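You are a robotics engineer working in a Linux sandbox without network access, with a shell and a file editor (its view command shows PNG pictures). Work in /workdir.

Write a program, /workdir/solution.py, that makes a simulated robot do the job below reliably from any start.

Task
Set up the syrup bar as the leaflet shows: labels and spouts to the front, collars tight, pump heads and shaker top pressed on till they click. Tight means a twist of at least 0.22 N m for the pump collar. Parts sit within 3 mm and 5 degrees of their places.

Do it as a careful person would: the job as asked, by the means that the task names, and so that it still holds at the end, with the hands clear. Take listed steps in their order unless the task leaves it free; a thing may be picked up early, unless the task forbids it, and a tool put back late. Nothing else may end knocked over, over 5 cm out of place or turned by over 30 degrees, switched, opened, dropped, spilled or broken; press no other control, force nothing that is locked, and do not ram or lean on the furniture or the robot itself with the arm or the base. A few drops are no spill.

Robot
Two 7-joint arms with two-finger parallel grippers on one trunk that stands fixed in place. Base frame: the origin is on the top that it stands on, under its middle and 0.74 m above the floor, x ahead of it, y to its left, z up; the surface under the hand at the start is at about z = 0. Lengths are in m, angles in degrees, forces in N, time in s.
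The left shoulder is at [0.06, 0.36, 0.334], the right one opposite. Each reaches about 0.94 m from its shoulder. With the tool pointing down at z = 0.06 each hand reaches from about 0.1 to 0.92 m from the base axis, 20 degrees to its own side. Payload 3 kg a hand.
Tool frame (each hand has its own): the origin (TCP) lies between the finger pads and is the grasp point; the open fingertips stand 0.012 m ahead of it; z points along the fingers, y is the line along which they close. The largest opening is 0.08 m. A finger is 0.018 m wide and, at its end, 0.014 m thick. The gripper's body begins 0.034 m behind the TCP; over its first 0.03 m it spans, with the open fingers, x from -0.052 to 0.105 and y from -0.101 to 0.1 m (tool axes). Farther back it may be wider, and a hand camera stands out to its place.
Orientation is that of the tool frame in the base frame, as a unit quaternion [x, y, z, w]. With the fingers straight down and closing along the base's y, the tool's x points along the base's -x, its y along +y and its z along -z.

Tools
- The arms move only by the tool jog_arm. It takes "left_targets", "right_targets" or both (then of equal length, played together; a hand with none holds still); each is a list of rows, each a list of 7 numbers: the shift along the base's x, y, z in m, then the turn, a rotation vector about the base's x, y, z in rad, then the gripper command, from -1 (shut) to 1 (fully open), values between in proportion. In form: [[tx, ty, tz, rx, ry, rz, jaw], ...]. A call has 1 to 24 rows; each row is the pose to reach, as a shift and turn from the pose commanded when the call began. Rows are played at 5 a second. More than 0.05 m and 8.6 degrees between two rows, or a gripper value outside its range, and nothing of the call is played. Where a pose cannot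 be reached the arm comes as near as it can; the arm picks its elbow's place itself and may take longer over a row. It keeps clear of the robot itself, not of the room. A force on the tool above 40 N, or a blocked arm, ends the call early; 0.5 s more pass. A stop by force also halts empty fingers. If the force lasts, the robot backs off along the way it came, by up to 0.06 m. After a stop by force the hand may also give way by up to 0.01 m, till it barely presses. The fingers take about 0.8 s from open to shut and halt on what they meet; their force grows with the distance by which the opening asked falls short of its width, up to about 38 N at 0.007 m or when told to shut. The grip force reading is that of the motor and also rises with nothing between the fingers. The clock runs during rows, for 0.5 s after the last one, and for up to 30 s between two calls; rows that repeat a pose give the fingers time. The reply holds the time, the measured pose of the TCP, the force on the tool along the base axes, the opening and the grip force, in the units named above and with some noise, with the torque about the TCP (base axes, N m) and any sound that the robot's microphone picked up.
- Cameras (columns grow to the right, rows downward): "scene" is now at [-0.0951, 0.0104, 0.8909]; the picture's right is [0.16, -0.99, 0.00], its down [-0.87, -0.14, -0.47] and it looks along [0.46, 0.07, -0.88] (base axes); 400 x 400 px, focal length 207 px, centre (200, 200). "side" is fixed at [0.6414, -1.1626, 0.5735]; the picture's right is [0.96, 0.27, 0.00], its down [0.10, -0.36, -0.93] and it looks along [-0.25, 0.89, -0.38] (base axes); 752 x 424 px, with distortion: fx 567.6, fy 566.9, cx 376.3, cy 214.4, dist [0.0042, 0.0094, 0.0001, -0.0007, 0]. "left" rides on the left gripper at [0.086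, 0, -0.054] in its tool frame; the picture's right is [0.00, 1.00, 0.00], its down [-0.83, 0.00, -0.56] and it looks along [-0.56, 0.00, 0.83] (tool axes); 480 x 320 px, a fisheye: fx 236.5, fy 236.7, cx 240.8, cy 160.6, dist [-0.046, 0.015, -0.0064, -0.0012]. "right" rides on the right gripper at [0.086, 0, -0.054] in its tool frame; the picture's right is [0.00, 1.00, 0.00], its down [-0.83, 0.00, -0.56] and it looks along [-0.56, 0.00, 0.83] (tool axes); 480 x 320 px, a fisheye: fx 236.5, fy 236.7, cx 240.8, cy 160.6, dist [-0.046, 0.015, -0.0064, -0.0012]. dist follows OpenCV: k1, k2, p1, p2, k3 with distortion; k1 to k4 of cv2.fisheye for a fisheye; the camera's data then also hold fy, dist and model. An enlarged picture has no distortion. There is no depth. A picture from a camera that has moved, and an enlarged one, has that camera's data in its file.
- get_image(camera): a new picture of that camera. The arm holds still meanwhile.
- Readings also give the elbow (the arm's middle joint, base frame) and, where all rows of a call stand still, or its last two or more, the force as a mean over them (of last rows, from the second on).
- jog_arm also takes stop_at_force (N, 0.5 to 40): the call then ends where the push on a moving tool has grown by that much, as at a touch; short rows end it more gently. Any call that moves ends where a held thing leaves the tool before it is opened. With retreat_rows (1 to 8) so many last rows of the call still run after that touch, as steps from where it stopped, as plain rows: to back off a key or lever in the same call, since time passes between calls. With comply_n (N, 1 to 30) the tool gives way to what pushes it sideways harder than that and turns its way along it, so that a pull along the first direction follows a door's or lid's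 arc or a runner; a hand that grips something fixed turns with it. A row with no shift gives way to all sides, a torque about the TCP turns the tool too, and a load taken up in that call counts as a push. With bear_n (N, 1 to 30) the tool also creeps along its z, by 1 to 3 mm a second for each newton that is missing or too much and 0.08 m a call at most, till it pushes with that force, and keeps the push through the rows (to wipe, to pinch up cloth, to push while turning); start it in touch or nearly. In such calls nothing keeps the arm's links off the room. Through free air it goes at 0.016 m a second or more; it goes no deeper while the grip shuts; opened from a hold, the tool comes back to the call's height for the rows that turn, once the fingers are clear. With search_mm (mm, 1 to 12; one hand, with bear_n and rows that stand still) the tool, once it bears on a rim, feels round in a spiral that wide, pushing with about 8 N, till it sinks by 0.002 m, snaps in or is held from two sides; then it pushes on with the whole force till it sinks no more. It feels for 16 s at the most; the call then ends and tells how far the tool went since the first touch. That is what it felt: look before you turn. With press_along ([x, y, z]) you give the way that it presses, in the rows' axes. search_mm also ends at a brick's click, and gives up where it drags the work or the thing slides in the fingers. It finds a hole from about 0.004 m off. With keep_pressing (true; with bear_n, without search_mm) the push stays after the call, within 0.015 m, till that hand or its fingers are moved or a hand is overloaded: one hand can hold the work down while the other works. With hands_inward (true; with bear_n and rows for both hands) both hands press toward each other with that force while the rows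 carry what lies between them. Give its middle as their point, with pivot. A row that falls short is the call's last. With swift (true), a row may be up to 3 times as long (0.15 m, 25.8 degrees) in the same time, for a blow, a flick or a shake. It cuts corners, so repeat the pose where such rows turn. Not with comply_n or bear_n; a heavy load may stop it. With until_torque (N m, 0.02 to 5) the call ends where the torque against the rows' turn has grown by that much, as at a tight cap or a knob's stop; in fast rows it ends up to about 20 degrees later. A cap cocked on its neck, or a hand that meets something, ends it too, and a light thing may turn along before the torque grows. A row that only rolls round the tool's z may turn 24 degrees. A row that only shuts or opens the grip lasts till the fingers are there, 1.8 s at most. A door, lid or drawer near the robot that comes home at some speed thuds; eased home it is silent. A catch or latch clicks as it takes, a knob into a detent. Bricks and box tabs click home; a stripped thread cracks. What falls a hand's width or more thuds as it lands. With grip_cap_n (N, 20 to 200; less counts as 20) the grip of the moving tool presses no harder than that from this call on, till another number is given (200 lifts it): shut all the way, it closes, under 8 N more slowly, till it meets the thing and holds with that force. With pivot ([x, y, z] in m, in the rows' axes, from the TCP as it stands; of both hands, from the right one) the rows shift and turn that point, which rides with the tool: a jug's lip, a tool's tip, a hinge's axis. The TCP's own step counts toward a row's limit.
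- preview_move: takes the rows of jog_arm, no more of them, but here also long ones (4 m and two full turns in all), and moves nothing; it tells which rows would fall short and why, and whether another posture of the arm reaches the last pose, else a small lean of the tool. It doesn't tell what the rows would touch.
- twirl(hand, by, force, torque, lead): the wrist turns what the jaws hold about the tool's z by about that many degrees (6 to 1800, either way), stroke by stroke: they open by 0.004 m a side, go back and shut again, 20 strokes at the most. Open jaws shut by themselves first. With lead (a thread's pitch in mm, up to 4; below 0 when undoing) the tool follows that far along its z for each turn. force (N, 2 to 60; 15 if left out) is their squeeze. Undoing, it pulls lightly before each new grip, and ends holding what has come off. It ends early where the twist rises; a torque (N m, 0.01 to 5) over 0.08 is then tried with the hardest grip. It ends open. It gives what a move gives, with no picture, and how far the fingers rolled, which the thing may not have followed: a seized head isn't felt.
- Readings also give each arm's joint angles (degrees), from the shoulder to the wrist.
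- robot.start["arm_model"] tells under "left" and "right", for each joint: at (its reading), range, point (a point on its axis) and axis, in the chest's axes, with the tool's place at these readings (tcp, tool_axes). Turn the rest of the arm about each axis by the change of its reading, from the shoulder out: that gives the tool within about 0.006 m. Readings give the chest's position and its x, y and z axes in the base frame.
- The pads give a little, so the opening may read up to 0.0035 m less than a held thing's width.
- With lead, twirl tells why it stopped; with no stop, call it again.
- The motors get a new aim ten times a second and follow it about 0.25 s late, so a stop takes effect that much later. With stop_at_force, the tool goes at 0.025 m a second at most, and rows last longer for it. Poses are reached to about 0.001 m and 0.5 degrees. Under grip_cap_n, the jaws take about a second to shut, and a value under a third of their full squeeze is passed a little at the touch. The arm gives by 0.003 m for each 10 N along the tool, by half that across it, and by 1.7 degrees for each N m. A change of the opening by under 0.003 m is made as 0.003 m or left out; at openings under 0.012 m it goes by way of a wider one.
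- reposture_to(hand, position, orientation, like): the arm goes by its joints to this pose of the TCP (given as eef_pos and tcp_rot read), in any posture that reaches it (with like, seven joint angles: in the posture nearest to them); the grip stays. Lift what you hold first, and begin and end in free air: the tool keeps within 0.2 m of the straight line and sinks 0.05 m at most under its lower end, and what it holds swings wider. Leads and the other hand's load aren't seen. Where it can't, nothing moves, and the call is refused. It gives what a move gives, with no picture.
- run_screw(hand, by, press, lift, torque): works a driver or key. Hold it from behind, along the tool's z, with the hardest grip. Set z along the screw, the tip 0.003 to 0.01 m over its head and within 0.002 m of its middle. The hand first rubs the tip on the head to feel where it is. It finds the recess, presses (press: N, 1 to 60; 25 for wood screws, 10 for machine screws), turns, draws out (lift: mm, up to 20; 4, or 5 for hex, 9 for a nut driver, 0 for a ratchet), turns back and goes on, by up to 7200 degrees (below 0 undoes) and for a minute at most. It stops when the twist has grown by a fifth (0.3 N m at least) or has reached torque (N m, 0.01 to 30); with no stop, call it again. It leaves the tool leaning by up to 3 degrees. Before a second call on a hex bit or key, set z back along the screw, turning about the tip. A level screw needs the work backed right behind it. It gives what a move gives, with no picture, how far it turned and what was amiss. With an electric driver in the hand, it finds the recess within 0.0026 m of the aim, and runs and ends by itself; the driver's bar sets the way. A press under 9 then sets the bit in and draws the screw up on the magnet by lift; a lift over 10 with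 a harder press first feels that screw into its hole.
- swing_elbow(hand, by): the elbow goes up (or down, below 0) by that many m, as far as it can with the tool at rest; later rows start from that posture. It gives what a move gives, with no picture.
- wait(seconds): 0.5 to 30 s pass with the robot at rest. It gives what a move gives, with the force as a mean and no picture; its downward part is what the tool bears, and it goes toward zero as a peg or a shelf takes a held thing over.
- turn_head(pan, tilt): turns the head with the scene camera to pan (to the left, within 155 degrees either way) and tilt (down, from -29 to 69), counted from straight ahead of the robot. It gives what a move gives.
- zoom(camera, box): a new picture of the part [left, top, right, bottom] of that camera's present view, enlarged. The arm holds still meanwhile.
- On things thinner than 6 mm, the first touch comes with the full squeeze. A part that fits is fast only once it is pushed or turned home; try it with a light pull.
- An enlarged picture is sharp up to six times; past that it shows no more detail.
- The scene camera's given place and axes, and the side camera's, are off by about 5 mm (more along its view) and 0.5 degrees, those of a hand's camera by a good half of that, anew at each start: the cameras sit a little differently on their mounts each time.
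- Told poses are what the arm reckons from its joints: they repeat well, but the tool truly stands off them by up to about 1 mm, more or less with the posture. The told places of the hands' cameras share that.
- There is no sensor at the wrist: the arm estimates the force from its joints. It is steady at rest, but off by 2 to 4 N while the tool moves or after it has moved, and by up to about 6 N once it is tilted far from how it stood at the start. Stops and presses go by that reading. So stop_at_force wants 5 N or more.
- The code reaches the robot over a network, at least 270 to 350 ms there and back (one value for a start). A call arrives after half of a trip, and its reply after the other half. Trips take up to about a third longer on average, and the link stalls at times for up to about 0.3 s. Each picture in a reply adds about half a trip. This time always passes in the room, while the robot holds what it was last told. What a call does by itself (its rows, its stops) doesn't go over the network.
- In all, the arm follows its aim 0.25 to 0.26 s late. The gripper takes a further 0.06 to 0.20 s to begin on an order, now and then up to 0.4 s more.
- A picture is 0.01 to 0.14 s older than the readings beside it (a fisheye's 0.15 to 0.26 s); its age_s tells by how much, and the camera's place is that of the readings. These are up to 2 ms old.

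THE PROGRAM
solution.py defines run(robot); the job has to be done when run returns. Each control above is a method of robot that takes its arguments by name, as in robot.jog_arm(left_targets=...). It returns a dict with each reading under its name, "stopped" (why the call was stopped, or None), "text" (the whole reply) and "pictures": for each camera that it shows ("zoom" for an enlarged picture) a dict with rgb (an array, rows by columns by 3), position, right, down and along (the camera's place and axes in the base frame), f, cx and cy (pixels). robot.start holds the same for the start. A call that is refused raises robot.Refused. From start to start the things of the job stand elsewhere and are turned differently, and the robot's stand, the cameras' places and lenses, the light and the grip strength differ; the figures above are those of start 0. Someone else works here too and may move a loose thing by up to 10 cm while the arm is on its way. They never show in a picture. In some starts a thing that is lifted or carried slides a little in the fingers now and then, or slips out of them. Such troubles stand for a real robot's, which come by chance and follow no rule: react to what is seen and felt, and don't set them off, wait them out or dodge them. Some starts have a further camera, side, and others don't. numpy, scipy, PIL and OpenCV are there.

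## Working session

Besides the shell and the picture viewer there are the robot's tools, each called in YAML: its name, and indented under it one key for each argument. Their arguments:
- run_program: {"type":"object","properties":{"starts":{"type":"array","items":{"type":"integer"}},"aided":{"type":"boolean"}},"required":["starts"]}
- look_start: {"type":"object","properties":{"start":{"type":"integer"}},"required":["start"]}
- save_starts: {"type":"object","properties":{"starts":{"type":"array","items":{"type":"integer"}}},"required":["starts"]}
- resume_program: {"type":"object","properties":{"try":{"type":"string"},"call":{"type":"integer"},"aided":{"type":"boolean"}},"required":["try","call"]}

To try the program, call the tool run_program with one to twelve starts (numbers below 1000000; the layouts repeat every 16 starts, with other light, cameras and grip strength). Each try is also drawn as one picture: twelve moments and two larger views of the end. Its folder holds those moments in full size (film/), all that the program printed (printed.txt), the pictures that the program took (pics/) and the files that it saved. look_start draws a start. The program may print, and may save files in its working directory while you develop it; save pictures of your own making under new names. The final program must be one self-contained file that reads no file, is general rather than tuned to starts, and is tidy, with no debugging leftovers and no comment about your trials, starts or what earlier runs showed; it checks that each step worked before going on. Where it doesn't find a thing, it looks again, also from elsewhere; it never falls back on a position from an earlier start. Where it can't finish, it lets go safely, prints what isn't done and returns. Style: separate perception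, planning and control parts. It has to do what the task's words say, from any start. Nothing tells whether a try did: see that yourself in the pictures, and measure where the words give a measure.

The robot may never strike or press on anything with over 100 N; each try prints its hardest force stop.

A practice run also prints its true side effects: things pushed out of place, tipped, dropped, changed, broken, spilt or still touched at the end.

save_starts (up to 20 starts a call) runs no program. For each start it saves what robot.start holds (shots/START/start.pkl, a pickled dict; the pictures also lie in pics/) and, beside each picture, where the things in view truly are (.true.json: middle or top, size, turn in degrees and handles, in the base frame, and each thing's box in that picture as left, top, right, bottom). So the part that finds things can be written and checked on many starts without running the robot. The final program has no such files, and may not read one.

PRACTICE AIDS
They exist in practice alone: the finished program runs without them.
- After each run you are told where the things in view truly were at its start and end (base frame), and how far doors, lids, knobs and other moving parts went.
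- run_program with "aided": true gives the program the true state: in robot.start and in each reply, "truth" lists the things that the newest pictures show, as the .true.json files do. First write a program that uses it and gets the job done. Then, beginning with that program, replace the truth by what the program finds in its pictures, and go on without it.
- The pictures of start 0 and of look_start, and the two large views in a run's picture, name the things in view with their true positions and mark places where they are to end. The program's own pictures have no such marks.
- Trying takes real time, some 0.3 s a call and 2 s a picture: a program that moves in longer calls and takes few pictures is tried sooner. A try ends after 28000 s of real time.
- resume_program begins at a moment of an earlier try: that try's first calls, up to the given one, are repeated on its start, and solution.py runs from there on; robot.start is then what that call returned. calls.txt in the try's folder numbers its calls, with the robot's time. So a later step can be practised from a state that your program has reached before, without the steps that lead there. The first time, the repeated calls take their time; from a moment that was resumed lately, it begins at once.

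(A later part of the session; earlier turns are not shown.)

```bash
cd /workdir; ls; wc -l dev/p*.py
```

```text
__pycache__
dev
dev_bak1
dev_bak10
dev_bak11
dev_bak12
dev_bak13
dev_bak14
dev_bak2
dev_bak3
dev_bak4
dev_bak5
dev_bak6
dev_bak7
dev_bak8
dev_bak9
pics
runs
shots
solution.py
start0
v
   131 dev/p0_head.py
   229 dev/p1_shapes.py
   332 dev/p2a_fit.py
   169 dev/p2b_find.py
   310 dev/p3_plan.py
   380 dev/p3b_grasp.py
   156 dev/p4_move.py
   367 dev/p5_scout.py
   440 dev/p6_job.py
  2514 total
```

```bash
cd /workdir; cat dev/p6_job.py
```

```text
# ======================================================================================================
# Control, part 3: handling the parts
# ======================================================================================================

THREAD_TRAVEL, THREAD_DEGREES, COLLAR_TORQUE = 0.0065, 730, 0.4
PRESSES = (22, 33)


class Hands:
    """The skills. `retreats` holds for each hand the pose in free air that it goes back to when a step fails."""

    def __init__(self, body, room, planner, mover, scout):
        self.body, self.room, self.planner, self.mover, self.scout = body, room, planner, mover, scout
        self.loads, self.retreats = mover.loads, {}

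    def straddle(self, load, picks):
        """Brings the open jaws round the thing. Returns the hand. The reach counts as failed till a grasp follows."""
        body, thing, hand, planned = self.body, load.thing, picks[0].hand, load.thing.pose
        if thing.shape is TROUGH:
            self.scout.look_at(thing, [hand])
        reach = self.mover.go(picks)
        body.grip(hand, load.hold.opening)

        def grasp():
            if load.hold.round:
                return shifted(reach.path[1], thing.pose[:3, 3] - planned[:3, 3])
            return thing.pose @ inverse(planned) @ reach.path[1]

        self.scout.inspect(hand, thing)
        if np.linalg.norm(rotation_between(grasp(), reach.path[1])) > 25 * DEG:
            raise Trouble(f"the {thing.shape.name} is turned another way")
        self.retreats[hand] = backed(grasp(), STANDOFF)
        self.planner.failed.append(reach)
        body.glide(hand, backed(grasp(), STANDOFF - 0.02))
        body.glide(hand, grasp(), stop_at_force=10)
        self.scout.inspect(hand, thing, 0.003, 2 * DEG)
        if thing.shape is TROUGH:
            self.scout.check_ends(thing)
        body.settle(hand, grasp(), 0.0006)
        if np.linalg.norm(body.tool(hand)[:3, 3] - grasp()[:3, 3]) > 0.003:
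            raise Trouble(f"the hand does not get near enough to the {thing.shape.name}")
        return hand

    def grasp(self, hand, load):
        thing = load.thing
        held = load.held if any(load.hold.skews) else inverse(self.body.tool(hand)) @ thing.pose
        spin = yaw_of(inverse(held) @ load.held)
        held = held @ upright(0, 0, 0, spin - wrap(spin, thing.shape.symmetry or 1e-6))
        self.body.grip(hand, 0.0)
        if not load.hold.fits(self.body.width(hand)):
            self.body.grip(hand, load.hold.opening)
            raise self.scout.missing(thing) if thing.fell else Trouble(f"the jaws did not close on the {thing.shape.name}")
        jolted = thing.shape is TROUGH or load.hold is not HOLDS[thing.shape.kind]
        self.loads[hand] = replace(load, held=held, source=self.body.tool(hand) @ held, jolted=jolted)
        thing.carrier, thing.fell = None, isinstance(thing.shape, Fallen)

    def pick(self, load, picks):
        """Takes the thing and lifts it. Returns the hand."""
        hand = self.straddle(load, picks)
        self.grasp(hand, load)
        self.planner.failed.pop()
        self.retreats[hand] = raised(self.body.aims[hand], load.hold.lift)
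        self.body.glide(hand, self.retreats[hand], 0.015)
        del self.retreats[hand]
        self.check_hold(hand)
        return hand

    def holds(self, hand):
        return self.loads[hand].hold.fits(self.body.width(hand))

    def check_hold(self, hand):
        if not self.holds(hand):
            raise Trouble(f"the {self.loads[hand].thing.shape.name} slipped in the fingers")

    def seating(self, hand, target):
        """The tool pose that puts the held part at the target; a round one may keep its turn."""
        load = self.loads[hand]
        if load.hold.round:
            target = pose(target[:3, 3], turn("z", yaw_of(self.body.tool(hand) @ load.held @ inverse(target))) @ target[:3, :3])
        return target @ load.grip

    def carry(self, hand, targets, height):
        """Takes the held part to this height above one of the targets, and returns that one."""
        reach = self.mover.go(self.planner.placings(hand, self.loads[hand], targets, height))
        self.retreats[hand] = reach.path[0]
        self.check_hold(hand)
        return reach.path[1] @ self.loads[hand].held

    def bring(self, hand, site):
        """Brings the held part to just above its site. Returns the tool pose that seats it."""
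        self.carry(hand, site.targets, site.looks[0])
        if site.base.shape is not STAND:
            self.scout.look_past_load(hand, site.base.thing)
        for height, lower in zip(site.looks, site.looks[1:] + (site.entry + 0.003,)):
            self.scout.inspect_load(hand, site)
            seated = self.seating(hand, site.pose)
            self.body.glide(hand, raised(seated, height))
            self.retreats[hand] = raised(seated, site.looks[0])
            self.body.glide(hand, raised(seated, lower), stop_at_force=8)
        self.body.settle(hand, raised(seated, lower), 0.0004, 0.2 * DEG if site.shape is TROUGH else 0.6 * DEG)
        return seated

    def above(self, hand, T):
        return self.body.tool(hand)[2, 3] - T[2, 3]

    def push(self, hand, seated, force):
        self.body.push_down(hand, self.above(hand, seated), force)
        self.check_hold(hand)

    def clicked(self):
        return self.body.heard("snap", "click")

    def lower(self, hand, seated, rest, caught):
        """Lowers the held part into a hole or onto a pin as far as a light push takes it. A trough that stays with
        one side on the rim of its bed makes the hand lean."""
        self.body.sounds.clear()
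        self.push(hand, seated, 7)
        if self.above(hand, seated) > rest + 0.0015:
            self.push(hand, seated, 11)
        if self.above(hand, seated) > caught and not self.clicked():
            self.body.feel_for_hole(hand)
        shape, lean = self.loads[hand].thing.shape, np.linalg.norm(rotation_between(seated, self.body.tool(hand))[:2])
        if self.above(hand, seated) > caught and not self.clicked() or shape is TROUGH and lean > 3 * DEG:
            raise Trouble(f"the {shape.name} does not go in")

    def press(self, hand, site, seated):
        """Presses the held part down on its site. Returns whether it clicked."""
        for force in PRESSES:
            if not self.clicked():
                self.push(hand, seated, force)
        if not self.clicked() and self.above(hand, seated) > site.rest / 2:
            raise Trouble(f"the {site.shape.name} does not go home")
        return self.clicked()

    def press_by_fingertips(self, site):
        """Presses once more on the part that sits at the site. Returns whether it clicked."""
        body, lid = self.body, site.pose[:3, 3] + (site.shape.points[:, 2].max() + 0.012) * UP
        paths = [[tool_pose(lid + height * UP, heading) for height in (STANDOFF, 0.0)] for heading in SPINS]
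        pile = self.room.pile(site.base.thing)
        reach = self.mover.go(cheapest_first(reach for hand in HANDS for reach in self.planner.reaches(hand, paths, 0.0, pile)))
        hand, self.retreats[reach.hand] = reach.hand, reach.path[0]
        body.grip(hand, 0.002)
        body.move(hand, raised(reach.path[1], site.entry + 0.003), stop_at_force=8)
        body.sounds.clear()
        for force in PRESSES:
            if not self.clicked():
                body.push_down(hand, self.above(hand, reach.path[1]), force)
        self.withdraw(hand)
        body.grip(hand, 0.06)
        return self.clicked()

    def screw(self, hand, site):
        """Turns the collar between the open jaws down its thread. Returns whether it became tight. One that jams long
        before the thread's end is turned back and started anew."""
        body, lowest, turned = self.body, site.pose[2, 3] + 0.0205, 0
        for _ in range(5):
            to_go = THREAD_TRAVEL * np.clip(1 - turned / THREAD_DEGREES, 0, 1)
            body.move(hand, raised(body.aims[hand], lowest + to_go + 0.0015 - body.tool(hand)[2, 3]), stop_at_force=8)
            reply = body.twirl(hand, by=900, force=35, torque=COLLAR_TORQUE, lead=float(max(0.2, 400 * (to_go + 0.0015))))
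            turned += abs(reply["fingers rolled"])
            if "torque asked for" in (reply["stopped"] or ""):
                if turned > 0.7 * THREAD_DEGREES:
                    return True
                body.twirl(hand, by=-float(turned + 90), force=45, torque=2 * COLLAR_TORQUE,
                           lead=-1000 * THREAD_TRAVEL * 360 / THREAD_DEGREES)
                turned = 0
        return False

    def straighten(self, hand, site):
        """Turns the head between the open jaws on its pump till its spout points to the front."""
        head = site.thing
        for _ in range(3):
            self.scout.inspect(hand, head, 0.003, 15 * DEG)
            if abs(site.twist(head)) < 2.5 * DEG:
                return
            turned = head.pose @ upright(0, 0, 0, site.twist(head))
            self.body.grip(hand, 0.0)
            self.body.move(hand, turned @ inverse(head.pose) @ self.body.aims[hand])
            self.body.grip(hand, HOLDS[HEAD].opening)
            head.pose = turned

    def let_go(self, hand):
        load = self.loads[hand]
        thing, T = load.thing, self.body.tool(hand) @ load.held
        self.body.grip(hand, load.hold.opening)
        self.loads[hand], self.retreats[hand] = None, backed(self.body.tool(hand), STANDOFF)
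        if thing.fell and lean_of(T) > 45 * DEG:
            thing.shape, T = thing.shape.righted, T @ thing.shape.rest
        thing.pose = upright(*T[:3, 3], yaw_of(T))

    def withdraw(self, hand):
        self.body.glide(hand, backed(self.body.aims[hand], STANDOFF))
        del self.retreats[hand]

    def put_by(self, hand, targets=()):
        """Sets the held part down at one of these poses, or else at any free spot or where it came from."""
        load = self.loads[hand]
        thing, height = load.thing, load.hold.lift
        target = self.carry(hand, targets or sum(self.planner.rests(thing), []) + [load.source], height)
        with suppress(Trouble):
            self.scout.inspect_load(hand)
        seated = self.seating(hand, target)
        self.body.glide(hand, raised(seated, height))
        self.body.move(hand, raised(seated, 0.03 if thing.shape.kind is PUMP else 0.012), stop_at_force=8)
        if thing.fell and thing.shape.kind is not PUMP:
            self.body.move(hand, seated, 0.002, stop_at_force=7)
        else:
            self.lower(hand, seated, 0.02, 0.02)
        self.let_go(hand)
        thing.put_by, thing.carrier = True, self.room.all(RACK)[0] if thing.shape is PUMP else None
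        thing.pose[2, 3] = RACKED_Z if thing.carrier else 0.0 if thing.fell else target[2, 3]
        self.withdraw(hand)

    def note_fall(self, hand):
        """Takes the hand's part for lost, somewhere below the hand. A pump that falls over its hole drops back into it."""
        load, self.loads[hand] = self.loads[hand], None
        thing = load.thing
        thing.pose, thing.fell = upright(*self.body.tool(hand)[:2, 3]), True
        if thing.shape is PUMP and apart(thing.pose, load.source) < 0.01:
            thing.pose, thing.carrier = load.source, self.room.all(RACK)[0]
        else:
            self.room.lose(thing)

    def recover(self):
        """After a failed step: notes what has fallen, and brings the hands back into free air. A part that has slid so far
        that the jaws hold it at another width is to be put by."""
        for hand, load in self.loads.items():
            if load:
                self.body.grip(hand, 0.0)
            if load and self.body.width(hand) < load.hold.width / 2:
                self.note_fall(hand)
            elif load:
                load.jolted = True
                if not self.holds(hand):
                    load.hold, load.tries, load.thing.fell = replace(load.hold, width=self.body.width(hand)), 0, True
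            if hand in self.retreats:
                self.body.move(hand, self.retreats.pop(hand))

    def give_up(self):
        """Sets down what is still held, on a free spot or else on what lies below, and parks the arms."""
        with suppress(Trouble):
            self.recover()
        for hand in filter(self.loads.get, HANDS):
            with suppress(Trouble):
                self.put_by(hand)
            with suppress(Trouble):
                if self.loads[hand]:
                    self.body.move(hand, raised(self.body.aims[hand], -self.body.tool(hand)[2, 3]), stop_at_force=7)
                    self.let_go(hand)
                    self.withdraw(hand)
        with suppress(Trouble):
            self.mover.park_both()


# ======================================================================================================
# Control, part 4: the job
# ======================================================================================================

ATTEMPTS, EASY = 10, 8.5


class Job:
    def __init__(self, robot):
        self.body, self.room = Body(robot), Room()
        self.planner = Planner(self.body, self.room)
        self.mover = Mover(self.body, self.planner)
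        self.scout = Scout(self.body, self.room, self.planner, self.mover)
        self.hands = Hands(self.body, self.room, self.planner, self.mover, self.scout)
        self.sites = []

    def tidy(self, site):
        """Finds what is lost, and stands up what has fallen over."""
        for kind in [thing.shape.kind for thing in self.room.lost if not thing.carrier]:
            self.scout.find(kind)
        for thing in [thing for thing in self.room.things if thing.shape.kind in FALLEN]:
            for turns in range(6):
                if thing.fell and not thing.carrier:
                    self.scout.identify(thing)
                if isinstance(thing.shape, Fallen) and not (turns < 5 and (self.relay(thing, np.inf) or self.make_way(thing, site))):
                    raise Trouble(f"the {thing.shape.name} has fallen and can't be stood up")

    def loose(self, site):
        """The parts that could go to the site, the nearest first."""
        self.tidy(site)
        if all(thing.placed for thing in self.room.all(site.shape)):
            self.scout.find(RACK if site.shape is PUMP else site.shape)
        return sorted((thing for thing in self.room.all(site.shape) if not thing.placed), key=lambda thing: apart(thing.pose, site.pose))

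    def fetch(self, site):
        """Picks up a part for the site, by way of a free spot where no one grip serves well. Returns the hand."""
        holds = [HOLDS[site.shape]] + (MAKESHIFTS[TROUGH] if site.shape is TROUGH else [])
        for limit in (EASY, 1.5 * EASY, np.inf, np.inf):
            things = self.loose(site)
            if site.shape in FLASKS:
                self.scout.read_label(things[0])
            for thing in things:
                plan = self.planner.transfer(thing, holds, site.targets, site.looks[0], limit)
                if plan:
                    return self.hands.pick(*plan)
            fresh = [thing for thing in things if not thing.put_by and thing.shape is not PUMP]
            if not any(self.relay(thing, limit) for thing in fresh) and limit == np.inf and not self.make_way(things[0], site):
                self.relay(things[0], limit)
        raise Trouble(f"the {site.shape.name} is out of reach")

    def relay(self, thing, limit, shunned=()):
        """Takes the thing to a free spot, well away from the solids `shunned`. Returns whether there is a way to do so that
        costs less than `limit`."""
        holds = [HOLDS[thing.shape]] + MAKESHIFTS.get(thing.shape, [])
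        for targets in self.planner.rests(thing, shunned) if self.planner.within_reach(thing, holds) else ():
            plan = self.planner.transfer(thing, holds, targets, holds[0].lift, limit + 1)
            if plan:
                self.hands.put_by(self.hands.pick(replace(plan[0], tries=0), plan[1]), targets)
                return True
        return False

    def make_way(self, part, site):
        """Puts by the loose thing that is most in the way of taking the part to its site. Returns whether there was one."""
        wanted = moved(part.shape.bulk, part.pose) + moved(part.shape.bulk, site.pose)
        gaps = {thing: distances(wanted, thing.pose[:3, 3]).min() for thing in self.room.things
                if thing.shape in HOLDS and not thing.carrier and thing is not part}
        near = sorted((thing for thing in gaps if gaps[thing] < ELBOW_ROOM), key=lambda thing: gaps[thing] - thing.shape.points[:, 2].max())
        return any(self.relay(thing, np.inf, wanted) for thing in near)

    def take(self, site):
        """Returns a hand that holds a part for the site. One that has had its tries is put by, and the stand is measured anew."""
        for hand, load in self.hands.loads.items():
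            if load and load.tries:
                return hand
            if load:
                self.hands.put_by(hand)
                if site.base.shape is STAND:
                    self.scout.look_at(site.stand, [hand])
        return self.fetch(site)

    def mount(self, site):
        """Puts a part into the site and makes it fast."""
        hands, hand = self.hands, self.take(site)
        thing = hands.loads[hand].thing
        hands.loads[hand].tries -= 1
        seated = hands.bring(hand, site)
        hands.lower(hand, seated, site.rest, site.caught)
        site.fast = site.shape in (HEAD, TOP) and hands.press(hand, site, seated)
        hands.let_go(hand)
        thing.pose = upright(*site.pose[:3, 3], yaw_of(thing.pose))
        if site.shape not in (COLLAR, HEAD, TOP):
            hands.withdraw(hand)
            self.check(hand, site, thing)
            site.take(thing)
            site.done = True
            return
        site.take(thing)
        if site.shape is COLLAR:
            site.done = hands.screw(hand, site)
        elif site.shape is HEAD:
            hands.straighten(hand, site)
        hands.withdraw(hand)

    def review(self, site):
        """Looks at a head or a top from above. Presses it again if it has not clicked, and turns a head right."""
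        thing, site.done = site.thing, False
        site.fast = site.fast or self.hands.press_by_fingertips(site)
        for _ in range(3):
            self.scout.look_at(thing)
            site.done = site.fast and (site.shape is TOP or abs(site.twist(thing)) < 3.5 * DEG)
            if site.done or not site.fast:
                return
            plan = self.planner.transfer(thing, [HOLDS[HEAD]], site.targets, site.looks[0])
            if not plan:
                raise Trouble("the pump head is out of reach")
            hand = self.hands.straddle(*plan)
            self.hands.straighten(hand, site)
            self.hands.withdraw(hand)

    def check(self, hand, site, thing):
        """Looks whether a part that has been set in stands right; if not, it stays a loose part."""
        try:
            self.scout.inspect(hand, thing, 0.008)
        except Missing:
            self.scout.look_at(thing)
        if thing.shape in FLASKS:
            self.scout.read_label(thing, by_sight=True)
        turned = thing.shape in FLASKS and abs(site.twist(thing)) > 4.5 * DEG
        if turned or apart(thing.pose, site.pose) > 0.005:
            raise Trouble(f"the {thing.shape.name} does not stand right")

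    def miss(self, thing, site):
        """Takes a thing that was not seen for moved, along with its pile. What is on the stand gets a second look
        first, and then a part just set on is taken to have fallen off."""
        if thing.bottom.shape is STAND and self.scout.misses(thing.shape, thing.pose) < 2:
            return
        if thing is site.thing and not site.fast:
            site.vacate()
        if thing.fell:
            thing.carrier = None
        for hand in filter(self.hands.loads.get, HANDS):
            self.hands.put_by(hand)
        self.room.lose(thing.bottom)

    def fill(self, site):
        """Tries till the site has its part, getting over what goes wrong on the way."""
        last = None
        for _ in range(ATTEMPTS):
            try:
                self.hands.recover()
                if isinstance(last, Missing):
                    self.miss(last.thing, site)
                if not site.thing:
                    self.mount(site)
                if site.shape in (HEAD, TOP):
                    self.review(site)
                return
            except Trouble as trouble:
                print(f"{site.name}: {trouble}")
                last = trouble
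        raise Trouble(f"the {site.name} could not be fitted")

    def explore(self):
        for _ in range(3):
            try:
                self.sites = leaflet_steps(self.scout.explore())
                return
            except Trouble as trouble:
                print(f"looking round: {trouble}")
        raise Trouble("the table could not be surveyed")


def run(robot):
    job = Job(robot)
    try:
        job.explore()
        for site in job.sites + [site for site in job.sites if site.shape is HEAD]:
            job.fill(site)
        job.mover.park_both()
    except Trouble as trouble:
        print(f"Stopped: {trouble}.")
        job.hands.give_up()
    undone = [site.name for site in job.sites or leaflet_steps(None) if not site.done]
    print(f"Not done, or not confirmed: {', '.join(undone)}." if undone else "The syrup bar is set up.")
```

```bash
cd /workdir; cat dev/p3b_grasp.py
```

```text
# ======================================================================================================
# Planning, part 2: the room, the places of the parts, and which hand takes what and how
# ======================================================================================================

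STANDOFF, MOST_TILT, ELBOW_ROOM = 0.07, 67 * DEG, 0.16
SPINS = np.arange(0, 360, 30) * DEG
TILTS = tuple(np.radians([0, -15, 15, -30, 27, -45]))
PARKS = {hand: [np.array([swing, -10, 0, -50, 0, 60, 0]) * DEG for swing in swings]
         for hand, swings in (("left", (-25, -30, 15, 0)), ("right", (0, 35, -15)))}


@dataclass(eq=False)
class Thing:
    """`signs` tells for the faces of a flask seen so far how much each looks like its label; `carrier` is the thing
    that this one sits in or on. One that `fell` may lie any way up."""
    shape: Shape
    pose: np.ndarray
    signs: dict = field(default_factory=dict)
    carrier: "Thing" = None
    put_by: bool = False
    placed: bool = False
    fell: bool = False

    @property
    def bottom(self):
        """The lowest thing of the pile that this one is in."""
        return self.carrier.bottom if self.carrier else self


class Room:
    """The table's area between the walls, the things on it, those that are not where they were, and the height up
    to which unknown things may stand."""

    def __init__(self):
        self.area, self.things, self.lost, self.unknown_height = WHOLE_AREA.copy(), [], [], 0.0

    def bulk(self, without=()):
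        return [solid for thing in self.things if thing not in without for solid in moved(thing.shape.bulk, thing.pose)]

    def blockers(self, without=()):
        return [solid for thing in self.things if thing not in without for solid in moved(thing.shape.opaque, thing.pose)]

    def solids(self, without=()):
        far, left = self.area[:, 1]
        return [box((-1, 2), (-2, 2), (-1, self.unknown_height)), box((far, 2), (-2, 2), (-1, 3)),
                box((-1, 2), (left, 2), (-1, 3))] + self.bulk(without)

    def all(self, shape):
        return [thing for thing in self.things if thing.shape.kind is shape]

    def has_room_for(self, shape, T):
        return ((apply(T, shape.points)[:, :2] < self.area[:, 1] - 0.005).all()
                and distances(self.bulk(), T[:3, 3] + 0.01 * UP).min() > min(shape.radius, 0.014))

    def pile(self, thing):
        """The thing with all that it carries."""
        return [thing] + [part for rider in self.things + self.lost if rider.carrier is thing for part in self.pile(rider)]

    def move(self, thing, T):
        change = T @ inverse(thing.pose)
        for part in self.pile(thing):
            part.pose = change @ part.pose

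    def lose(self, thing):
        pile = self.pile(thing)
        self.lost += [part for part in pile if part in self.things]
        self.things = [part for part in self.things if part not in pile]

    def add(self, shape, T):
        """Enters a thing that has been found; a lost one comes back with what it carried."""
        thing = next((thing for thing in self.lost if thing.shape.kind is shape.kind), None)
        if thing is None:
            thing = Thing(shape, T)
            self.things += [thing] + [Thing(PUMP, T @ upright(x, 0, RACKED_Z), carrier=thing) for x in RACK_HOLES if shape is RACK]
            return thing
        if shape is RACK and T[:3, 0] @ thing.pose[:3, 0] < 0:
            T = T @ upright(0, 0, 0, np.pi)
        self.move(thing, T)
        thing.shape = shape
        self.things += self.pile(thing)
        self.lost = [part for part in self.lost if part not in self.things]
        return thing


@dataclass(eq=False)
class Site:
    """The place of a part: `seat` in the frame of the part at the site `base`. It meets that part `entry` above its
    seat, a light push brings it down to `rest`, and both are measured with it held at each of the heights `looks`.
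    A part is `fast` once it has clicked or is tight."""
    name: str
    shape: Shape
    base: "Site" = None
    seat: tuple = (0, 0, 0)
    entry: float = 0.0
    looks: tuple = ()
    rest: float = 0.0
    thing: Thing = None
    fast: bool = False
    done: bool = False

    @property
    def stand(self):
        return self.base.stand if self.base else self.thing

    @property
    def pose(self):
        return upright(*apply(self.base.thing.pose, self.seat), yaw_of(self.stand.pose))

    def take(self, thing):
        self.thing, thing.carrier, thing.placed = thing, self.base.thing, True

    def vacate(self):
        self.thing.carrier, self.thing.placed, self.thing.fell = None, False, True
        self.thing, self.fast, self.done = None, False, False

    def twist(self, thing):
        """By how much the part has to be turned to face the front."""
        return wrap(yaw_of(self.pose) - yaw_of(thing.pose))

    @property
    def caught(self):
        """The height below which the part can't be standing on the rim, even if it has slid in the fingers."""
        return max(self.rest + 0.002, self.entry - 0.008)

    @property
    def targets(self):
        """The poses that are right for the part."""
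        return turned_poses([self.pose]) if HOLDS[self.shape].round else [self.pose]


def leaflet_steps(stand):
    """The sites in the order of the leaflet."""
    base = Site("stand", STAND, thing=stand)
    trough = Site("drip trough", TROUGH, base, (TROUGH_X, TROUGH_Y, FLOOR_Z), 0.006, (0.035, 0.01))
    flasks = [Site(shape.name, shape, base, (x, POCKET_Y, FLOOR_Z), 0.028, (0.058, 0.033)) for shape, x in zip(FLASKS, POCKET_X)]
    pumps = [Site(f"pump of the {flask.name}", PUMP, flask, (0, 0, 0.019), 0.028, (0.145, 0.048)) for flask in flasks]
    collars = [Site(f"collar of the {pump.base.name}", COLLAR, pump, (0, 0, COLLAR_Z), 0.028, (0.088,), 0.0145) for pump in pumps]
    heads = [Site(f"head of the {pump.base.name}", HEAD, pump, (0, 0, 0.145), 0.011, (0.045,), 0.0075) for pump in pumps]
    shaker = Site("sprinkle shaker", SHAKER, base, (RING_X, POCKET_Y, FLOOR_Z), 0.02, (0.05,))
    return [trough, *flasks, *pumps, *collars, *heads, shaker, Site("shaker top", TOP, shaker, (0, 0, 0.0575), 0.01, (0.05,), 0.004)]


@dataclass(eq=False)
class Hold:
    """How a shape is gripped. The fingertips reach down to `floor` in its frame, at the place `at`, where it is `width`
    wide; leaning fingers may stay `short` of that place. The hand may have any of the `headings` and `tilts` on it, and
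    it is the same after any of the turns `spins`. Jaws that come turned by one of the `skews` turn the thing into line
    as they close. It is clear of its old place after rising by `lift`, and may lean by `max_lean` on its way."""
    floor: float
    width: float
    opening: float
    headings: tuple = (0.0,)
    spins: tuple = tuple(SPINS)
    tilts: tuple = TILTS
    skews: tuple = (0.0,)
    at: tuple = (0.0, 0.0)
    short: float = 0.0
    lift: float = 0.04
    max_lean: float = 50 * DEG

    @property
    def round(self):
        return len(self.spins) > 2

    def fits(self, width):
        """Whether jaws that are shut down to this width hold the thing."""
        return max(self.width / 2, self.width - 0.005) < width < self.width + 0.004

    def grips(self, tilt):
        """Poses of the tool in the thing's frame."""
        height = self.floor + 0.012 * np.cos(tilt) + 0.009 * abs(np.sin(tilt))
        return [upright(*self.at, height, heading) @ tool_pose((-self.short * np.sign(tilt), 0, 0), 0, tilt) for heading in self.headings]


HOLDS = {
    TROUGH: Hold(0.008, 0.0015, 0.018, (0.0, np.pi), (0.0, np.pi), at=(0.0, -0.0192), lift=0.06),
    PUMP: Hold(0.1195, 0.012, 0.03, lift=0.14),
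    COLLAR: Hold(0.003, 0.0368, 0.054, tilts=(0.0,)),
    HEAD: Hold(0.002, 0.028, 0.046, tuple(np.radians([90, -90, 70, 110, -70, -110, 55, 125, -55, -125])), (0.0,)),
    SHAKER: Hold(0.032, 0.044, 0.062, max_lean=12 * DEG),
    TOP: Hold(0.002, 0.0464, 0.064),
    **{flask: Hold(0.116, 0.028, 0.05, tuple(SPINS), (0.0,), lift=0.06, max_lean=10 * DEG) for flask in FLASKS}}

# Holds for things that stand close to the robot's body or to other things. All but the trough's serve only to put them by.
MAKESHIFTS = {
    TROUGH: [replace(HOLDS[TROUGH], at=(x, -0.0192)) for x in (-0.05, 0.05)],
    COLLAR: [replace(HOLDS[COLLAR], tilts=TILTS[1:]), replace(HOLDS[COLLAR], floor=0.0015, tilts=TILTS[4:], short=0.01)],
    HEAD: [Hold(0.004, 0.069, 0.08, (0.0, np.pi), (0.0,), at=(0.0, -0.0205)),
           Hold(0.006, 0.008, 0.03, HOLDS[HEAD].headings[:2], (0.0,), TILTS + (-50 * DEG,), (0.0, 15 * DEG, -15 * DEG), (0.0, -0.049))],
    TOP: [replace(HOLDS[TOP], tilts=TILTS[4:], short=0.008)]}


def lying_hold(shape, x, floor, width=None, lift=0.04):
    """A hold across a fallen part, with the hand leaning so far that it can turn the part up close to the table."""
    low, high = shape.points[:, 1].min(), shape.points[:, 1].max()
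    width = width or high - low
    return Hold(floor, width, min(width + 0.018, 0.08), (0.0, np.pi), (0.0,) if shape.symmetry else tuple(SPINS),
                tuple(np.radians([0, 15, 25, 30, -15, -30, -45, -60])), at=(x, (low + high) / 2), lift=lift, max_lean=np.pi)


LYING_HOLDS = {PUMP: (-0.039, 0.002, 0.012, 0.14), SHAKER: (-0.012, 0.008), COLLAR: (-0.004, 0.004), TOP: (-0.003, 0.004),
               HEAD: (-0.0035, 0.0015), **{flask: (-0.03, 0.018) for flask in FLASKS}}
HOLDS.update({shape: lying_hold(shape, *LYING_HOLDS[kind]) for kind, shapes in FALLEN.items() for shape in shapes})
MAKESHIFTS.update({shape: [Hold(0.003, np.ptp(shape.points[:, 0]), 0.046, HOLDS[HEAD].headings[:2], (0.0,))]
                   for shape in FALLEN[HEAD] + FALLEN[COLLAR][:1] + FALLEN[TOP][:1]})
MAKESHIFTS[LYING_PUMP] = [replace(HOLDS[LYING_PUMP], at=(x, 0.0), width=width, opening=0.036 + 1.5 * width,
                                  skews=tuple(np.radians([0, 25, -25, 50, -50]))) for x, width in ((0.0, 0.018), (0.055, 0.006))]
MAKESHIFTS[LYING_PUMP].append(Hold(0.0228, 0.0015, 0.016, HOLDS[HEAD].headings[:2], (0.0,), at=(-0.0157, 0.0), lift=0.14, max_lean=np.pi))


@dataclass
class Load:
    """A thing in a hand, with its pose `held` in the tool's frame and the pose `source` that it was taken from. After
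    so many `tries` at a site it is put by. Once `jolted`, it may have swung between the pads."""
    thing: Thing
    hold: Hold
    held: np.ndarray
    source: np.ndarray = None
    tries: int = 2
    jolted: bool = False

    @property
    def grip(self):
        return inverse(self.held)

    def balls(self):
        """Balls on the tool that cover the thing."""
        rows = []
        for solid in moved(self.thing.shape.bulk, self.held):
            half = np.add(solid.half, (solid.radius, solid.radius, 0))
            axis = half.argmax()
            radius = max(0.008, solid.radius if solid.radius and axis == 2 else np.linalg.norm(np.delete(half, axis)))
            end = max(0.0, half[axis] - 0.6 * radius)
            places = np.linspace(-end, end, int(1.5 * end / radius) + 2)
            rows += [(8, *apply(solid.frame, along * np.eye(3)[axis]), radius) for along in places]
        return np.array(rows)


def turned_poses(poses):
    return [T @ upright(0, 0, 0, spin) for T in poses for spin in SPINS]


def view_pose(point, heading, tilt, distance):
    """The tool pose from which the hand camera looks straight at the point."""
    tool = tool_pose((0, 0, 0), heading, tilt)
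    return shifted(tool, point - apply(tool @ CAMERA_ON_TOOL, distance * UP))


@dataclass
class Reach:
    """A hand goes along `path` from `posture`, while the other arm rests at `park`, within `space`."""
    cost: float
    hand: str
    path: list
    posture: np.ndarray
    park: np.ndarray
    space: Space


def cheapest_first(reaches):
    return sorted(reaches, key=lambda reach: reach.cost)


class Planner:
    """Chooses hands, grips and postures. `body` tells how the arms stand now; reaches like the `failed` ones are shunned."""

    def __init__(self, body, room):
        self.body, self.room, self.failed = body, room, []

    def space(self, hand, other_posture, without=(), **load):
        arms = self.body.arms
        return Space(arms[hand], self.room.solids(without), arms[OTHER[hand]], other_posture, **load)

    def parks(self, hand):
        """The postures high above the table in which an arm can rest clear of the walls."""
        space = self.space(hand, PARKS[OTHER[hand]][0])
        return [q for q in PARKS[hand] if min(space.clearances(q)) > 0.005] or PARKS[hand][:1]

    def reaches(self, hand, paths, opening=0.08, without=(), near=None):
        """The ways of going along any of the paths, the best first."""
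        near = self.body.posture(hand) if near is None else near
        crowded = any(apart(path[0], self.body.arms[OTHER[hand]].base) < 0.35 for path in paths[:1])
        found = []
        for rank, park in enumerate(self.parks(OTHER[hand])[:3] if crowded else PARKS[OTHER[hand]][:1]):
            space = self.space(hand, park, without, opening=opening)
            for path in paths:
                handicap = 0.5 * (rank > 0) + 3 * sum(old.hand == hand and np.abs(old.path[0] - path[0]).max() < 0.1 for old in self.failed)
                found += [Reach(cost + handicap, hand, path, q, park, space) for cost, q in space.best_postures(path, near)[:2]]
            if any(reach.cost < 2.2 for reach in found):
                break
        return cheapest_first(found)

    def change_cost(self, hand):
        """What it costs to use this hand if the other one has to be parked first."""
        return 0.8 * (not any(self.body.is_at(OTHER[hand], park) for park in PARKS[OTHER[hand]]))

    def views(self, point, headings, distance, hands=HANDS, without=(), tilts=TILTS[:5]):
        """Reaches from which a hand camera has a free view of the point, the best first."""
        found, blockers = [], self.room.blockers(without)
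        for tilt in tilts:
            if any(reach.cost < 1.5 + 3 * abs(tilt) for reach in found):
                continue
            tools = [view_pose(point, heading, tilt, distance) for heading in headings]
            paths = [[T] for T in tools if not hidden(point[None], (T @ CAMERA_ON_TOOL)[:3, 3], blockers)[0]]
            for hand in hands if paths else ():
                for reach in self.reaches(hand, paths):
                    shadow = arm_shadow(self.body.arms[hand], reach.posture, 5) + arm_shadow(self.body.arms[OTHER[hand]], reach.park)
                    if not hidden(point[None], (reach.path[0] @ CAMERA_ON_TOOL)[:3, 3], shadow)[0]:
                        found.append(replace(reach, cost=reach.cost + 3 * abs(tilt) + self.change_cost(hand)))
        return cheapest_first(found)

    def pickings(self, hand, load):
        grasps = [load.thing.pose @ upright(0, 0, 0, spin) @ load.grip for spin in load.hold.spins]
        grasps = [pose(T[:3, 3], turn("z", skew) @ T[:3, :3]) for T in grasps for skew in load.hold.skews]
        return self.reaches(hand, [[backed(T, STANDOFF), T, raised(T, load.hold.lift)] for T in grasps], load.hold.opening)

    def placings(self, hand, load, targets, height, near=None):
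        grasps = [T for T in (target @ load.grip for target in targets) if T[2, 2] < -np.cos(MOST_TILT)]
        without = [load.thing] + (self.room.all(PUMP) if load.thing.shape is COLLAR else [])
        return self.reaches(hand, [[raised(T, height), T, backed(T, STANDOFF)] for T in grasps], load.hold.opening, without, near)

    def carrying(self, hand, other_posture, load):
        return self.space(hand, other_posture, [load.thing], opening=load.hold.width, load=load.balls(), max_lean=load.hold.max_lean)

    def connects(self, load, picking, placing):
        lifted = self.body.arms[picking.hand].follow(picking.posture[None], picking.path)[0][-1, 0]
        return self.carrying(picking.hand, placing.park, load).way(lifted, placing.posture) is not None

    def choices(self, thing, holds):
        """(handicap, hand, load) for each way of holding the thing, the most natural first."""
        found = []
        for hold in holds:
            for tilt in hold.tilts:
                for rank, grip in enumerate(hold.grips(tilt)):
                    awkwardness = (4 * (abs(tilt) + max(hold.skews)) + 0.2 * (rank // 2) * (thing.shape is HEAD)
                                   + 1.5 * (hold.at != holds[0].at or hold.short > 0))
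                    found += [(awkwardness + self.change_cost(hand), hand, Load(thing, hold, inverse(grip))) for hand in HANDS]
        return sorted(found, key=lambda choice: choice[0])

    def transfer(self, thing, holds, targets, height, limit=np.inf):
        """The best (load, pickings) that cost less than `limit` for taking the thing to one of the target poses, or None."""
        best = None
        for handicap, hand, load in self.choices(thing, holds):
            picks = self.pickings(hand, load) if handicap + 1 < limit else []
            if picks and handicap + picks[0].cost < limit:
                for place in self.placings(hand, load, targets, height, picks[0].posture)[:3]:
                    cost = handicap + picks[0].cost + place.cost
                    if cost < limit and self.connects(load, picks[0], place):
                        best, limit = (load, picks), cost
        return best

    def within_reach(self, thing, holds):
        return any(self.pickings(hand, load) for _, hand, load in self.choices(thing, holds))

    def free_spots(self, thing, shape, shunned):
        """Upright poses where the thing can stand in this shape, the roomiest first: for a pump in its rack, else on the
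        bare table between the arms and well away from the solids `shunned`."""
        if shape is PUMP:
            holes = [rack.pose @ upright(x, 0, RACKED_Z) for rack in self.room.all(RACK) for x in RACK_HOLES]
            return [T for T in holes if all(apart(T, pump.pose) > 0.02 for pump in self.room.all(PUMP) if pump is not thing)]
        points = lattice(np.arange(0.18, 0.56, 0.02), self.room.area[1, 1] - np.arange(0.16, 1.15, 0.02), [0.01])
        bases = [cylinder(0.2, (0, 0.3), *arm.base[:2, 3]) for arm in self.body.arms.values()]
        room = distances(self.room.bulk([thing]) + bases, points).min(1) - shape.radius
        merit = np.minimum(room, 0.07) - 0.06 * np.linalg.norm(points[:, :2] - (0.3, 0), axis=1)
        spots = []
        for k in np.argsort(-merit):
            if room[k] > 0.02 and all(np.linalg.norm(points[k, :2] - spot[:2, 3]) > 0.07 for spot in spots):
                spots.append(upright(*points[k, :2]))
        return [spot for spot in spots if not shunned or distances(shunned, spot[:3, 3]).min() > ELBOW_ROOM]

    def rests(self, thing, shunned=()):
        """For each of the best free spots, the poses in which the thing can be put by there. A fallen part is turned up
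        for choice, or else laid elsewhere with its foot away from the robot."""
        fallen = isinstance(thing.shape, Fallen)
        for spot in self.free_spots(thing, thing.shape.righted, shunned)[:5] if fallen else ():
            yield [T @ thing.shape.risen for T in turned_poses([spot])]
        for spot in [spot for spot in self.free_spots(thing, thing.shape, shunned) if not fallen or apart(spot, thing.pose) > 0.04][:3]:
            yield [T for T in turned_poses([spot]) if not fallen or T[:3, 0] @ unit(spot[:3, 3]) > 0.6]
```

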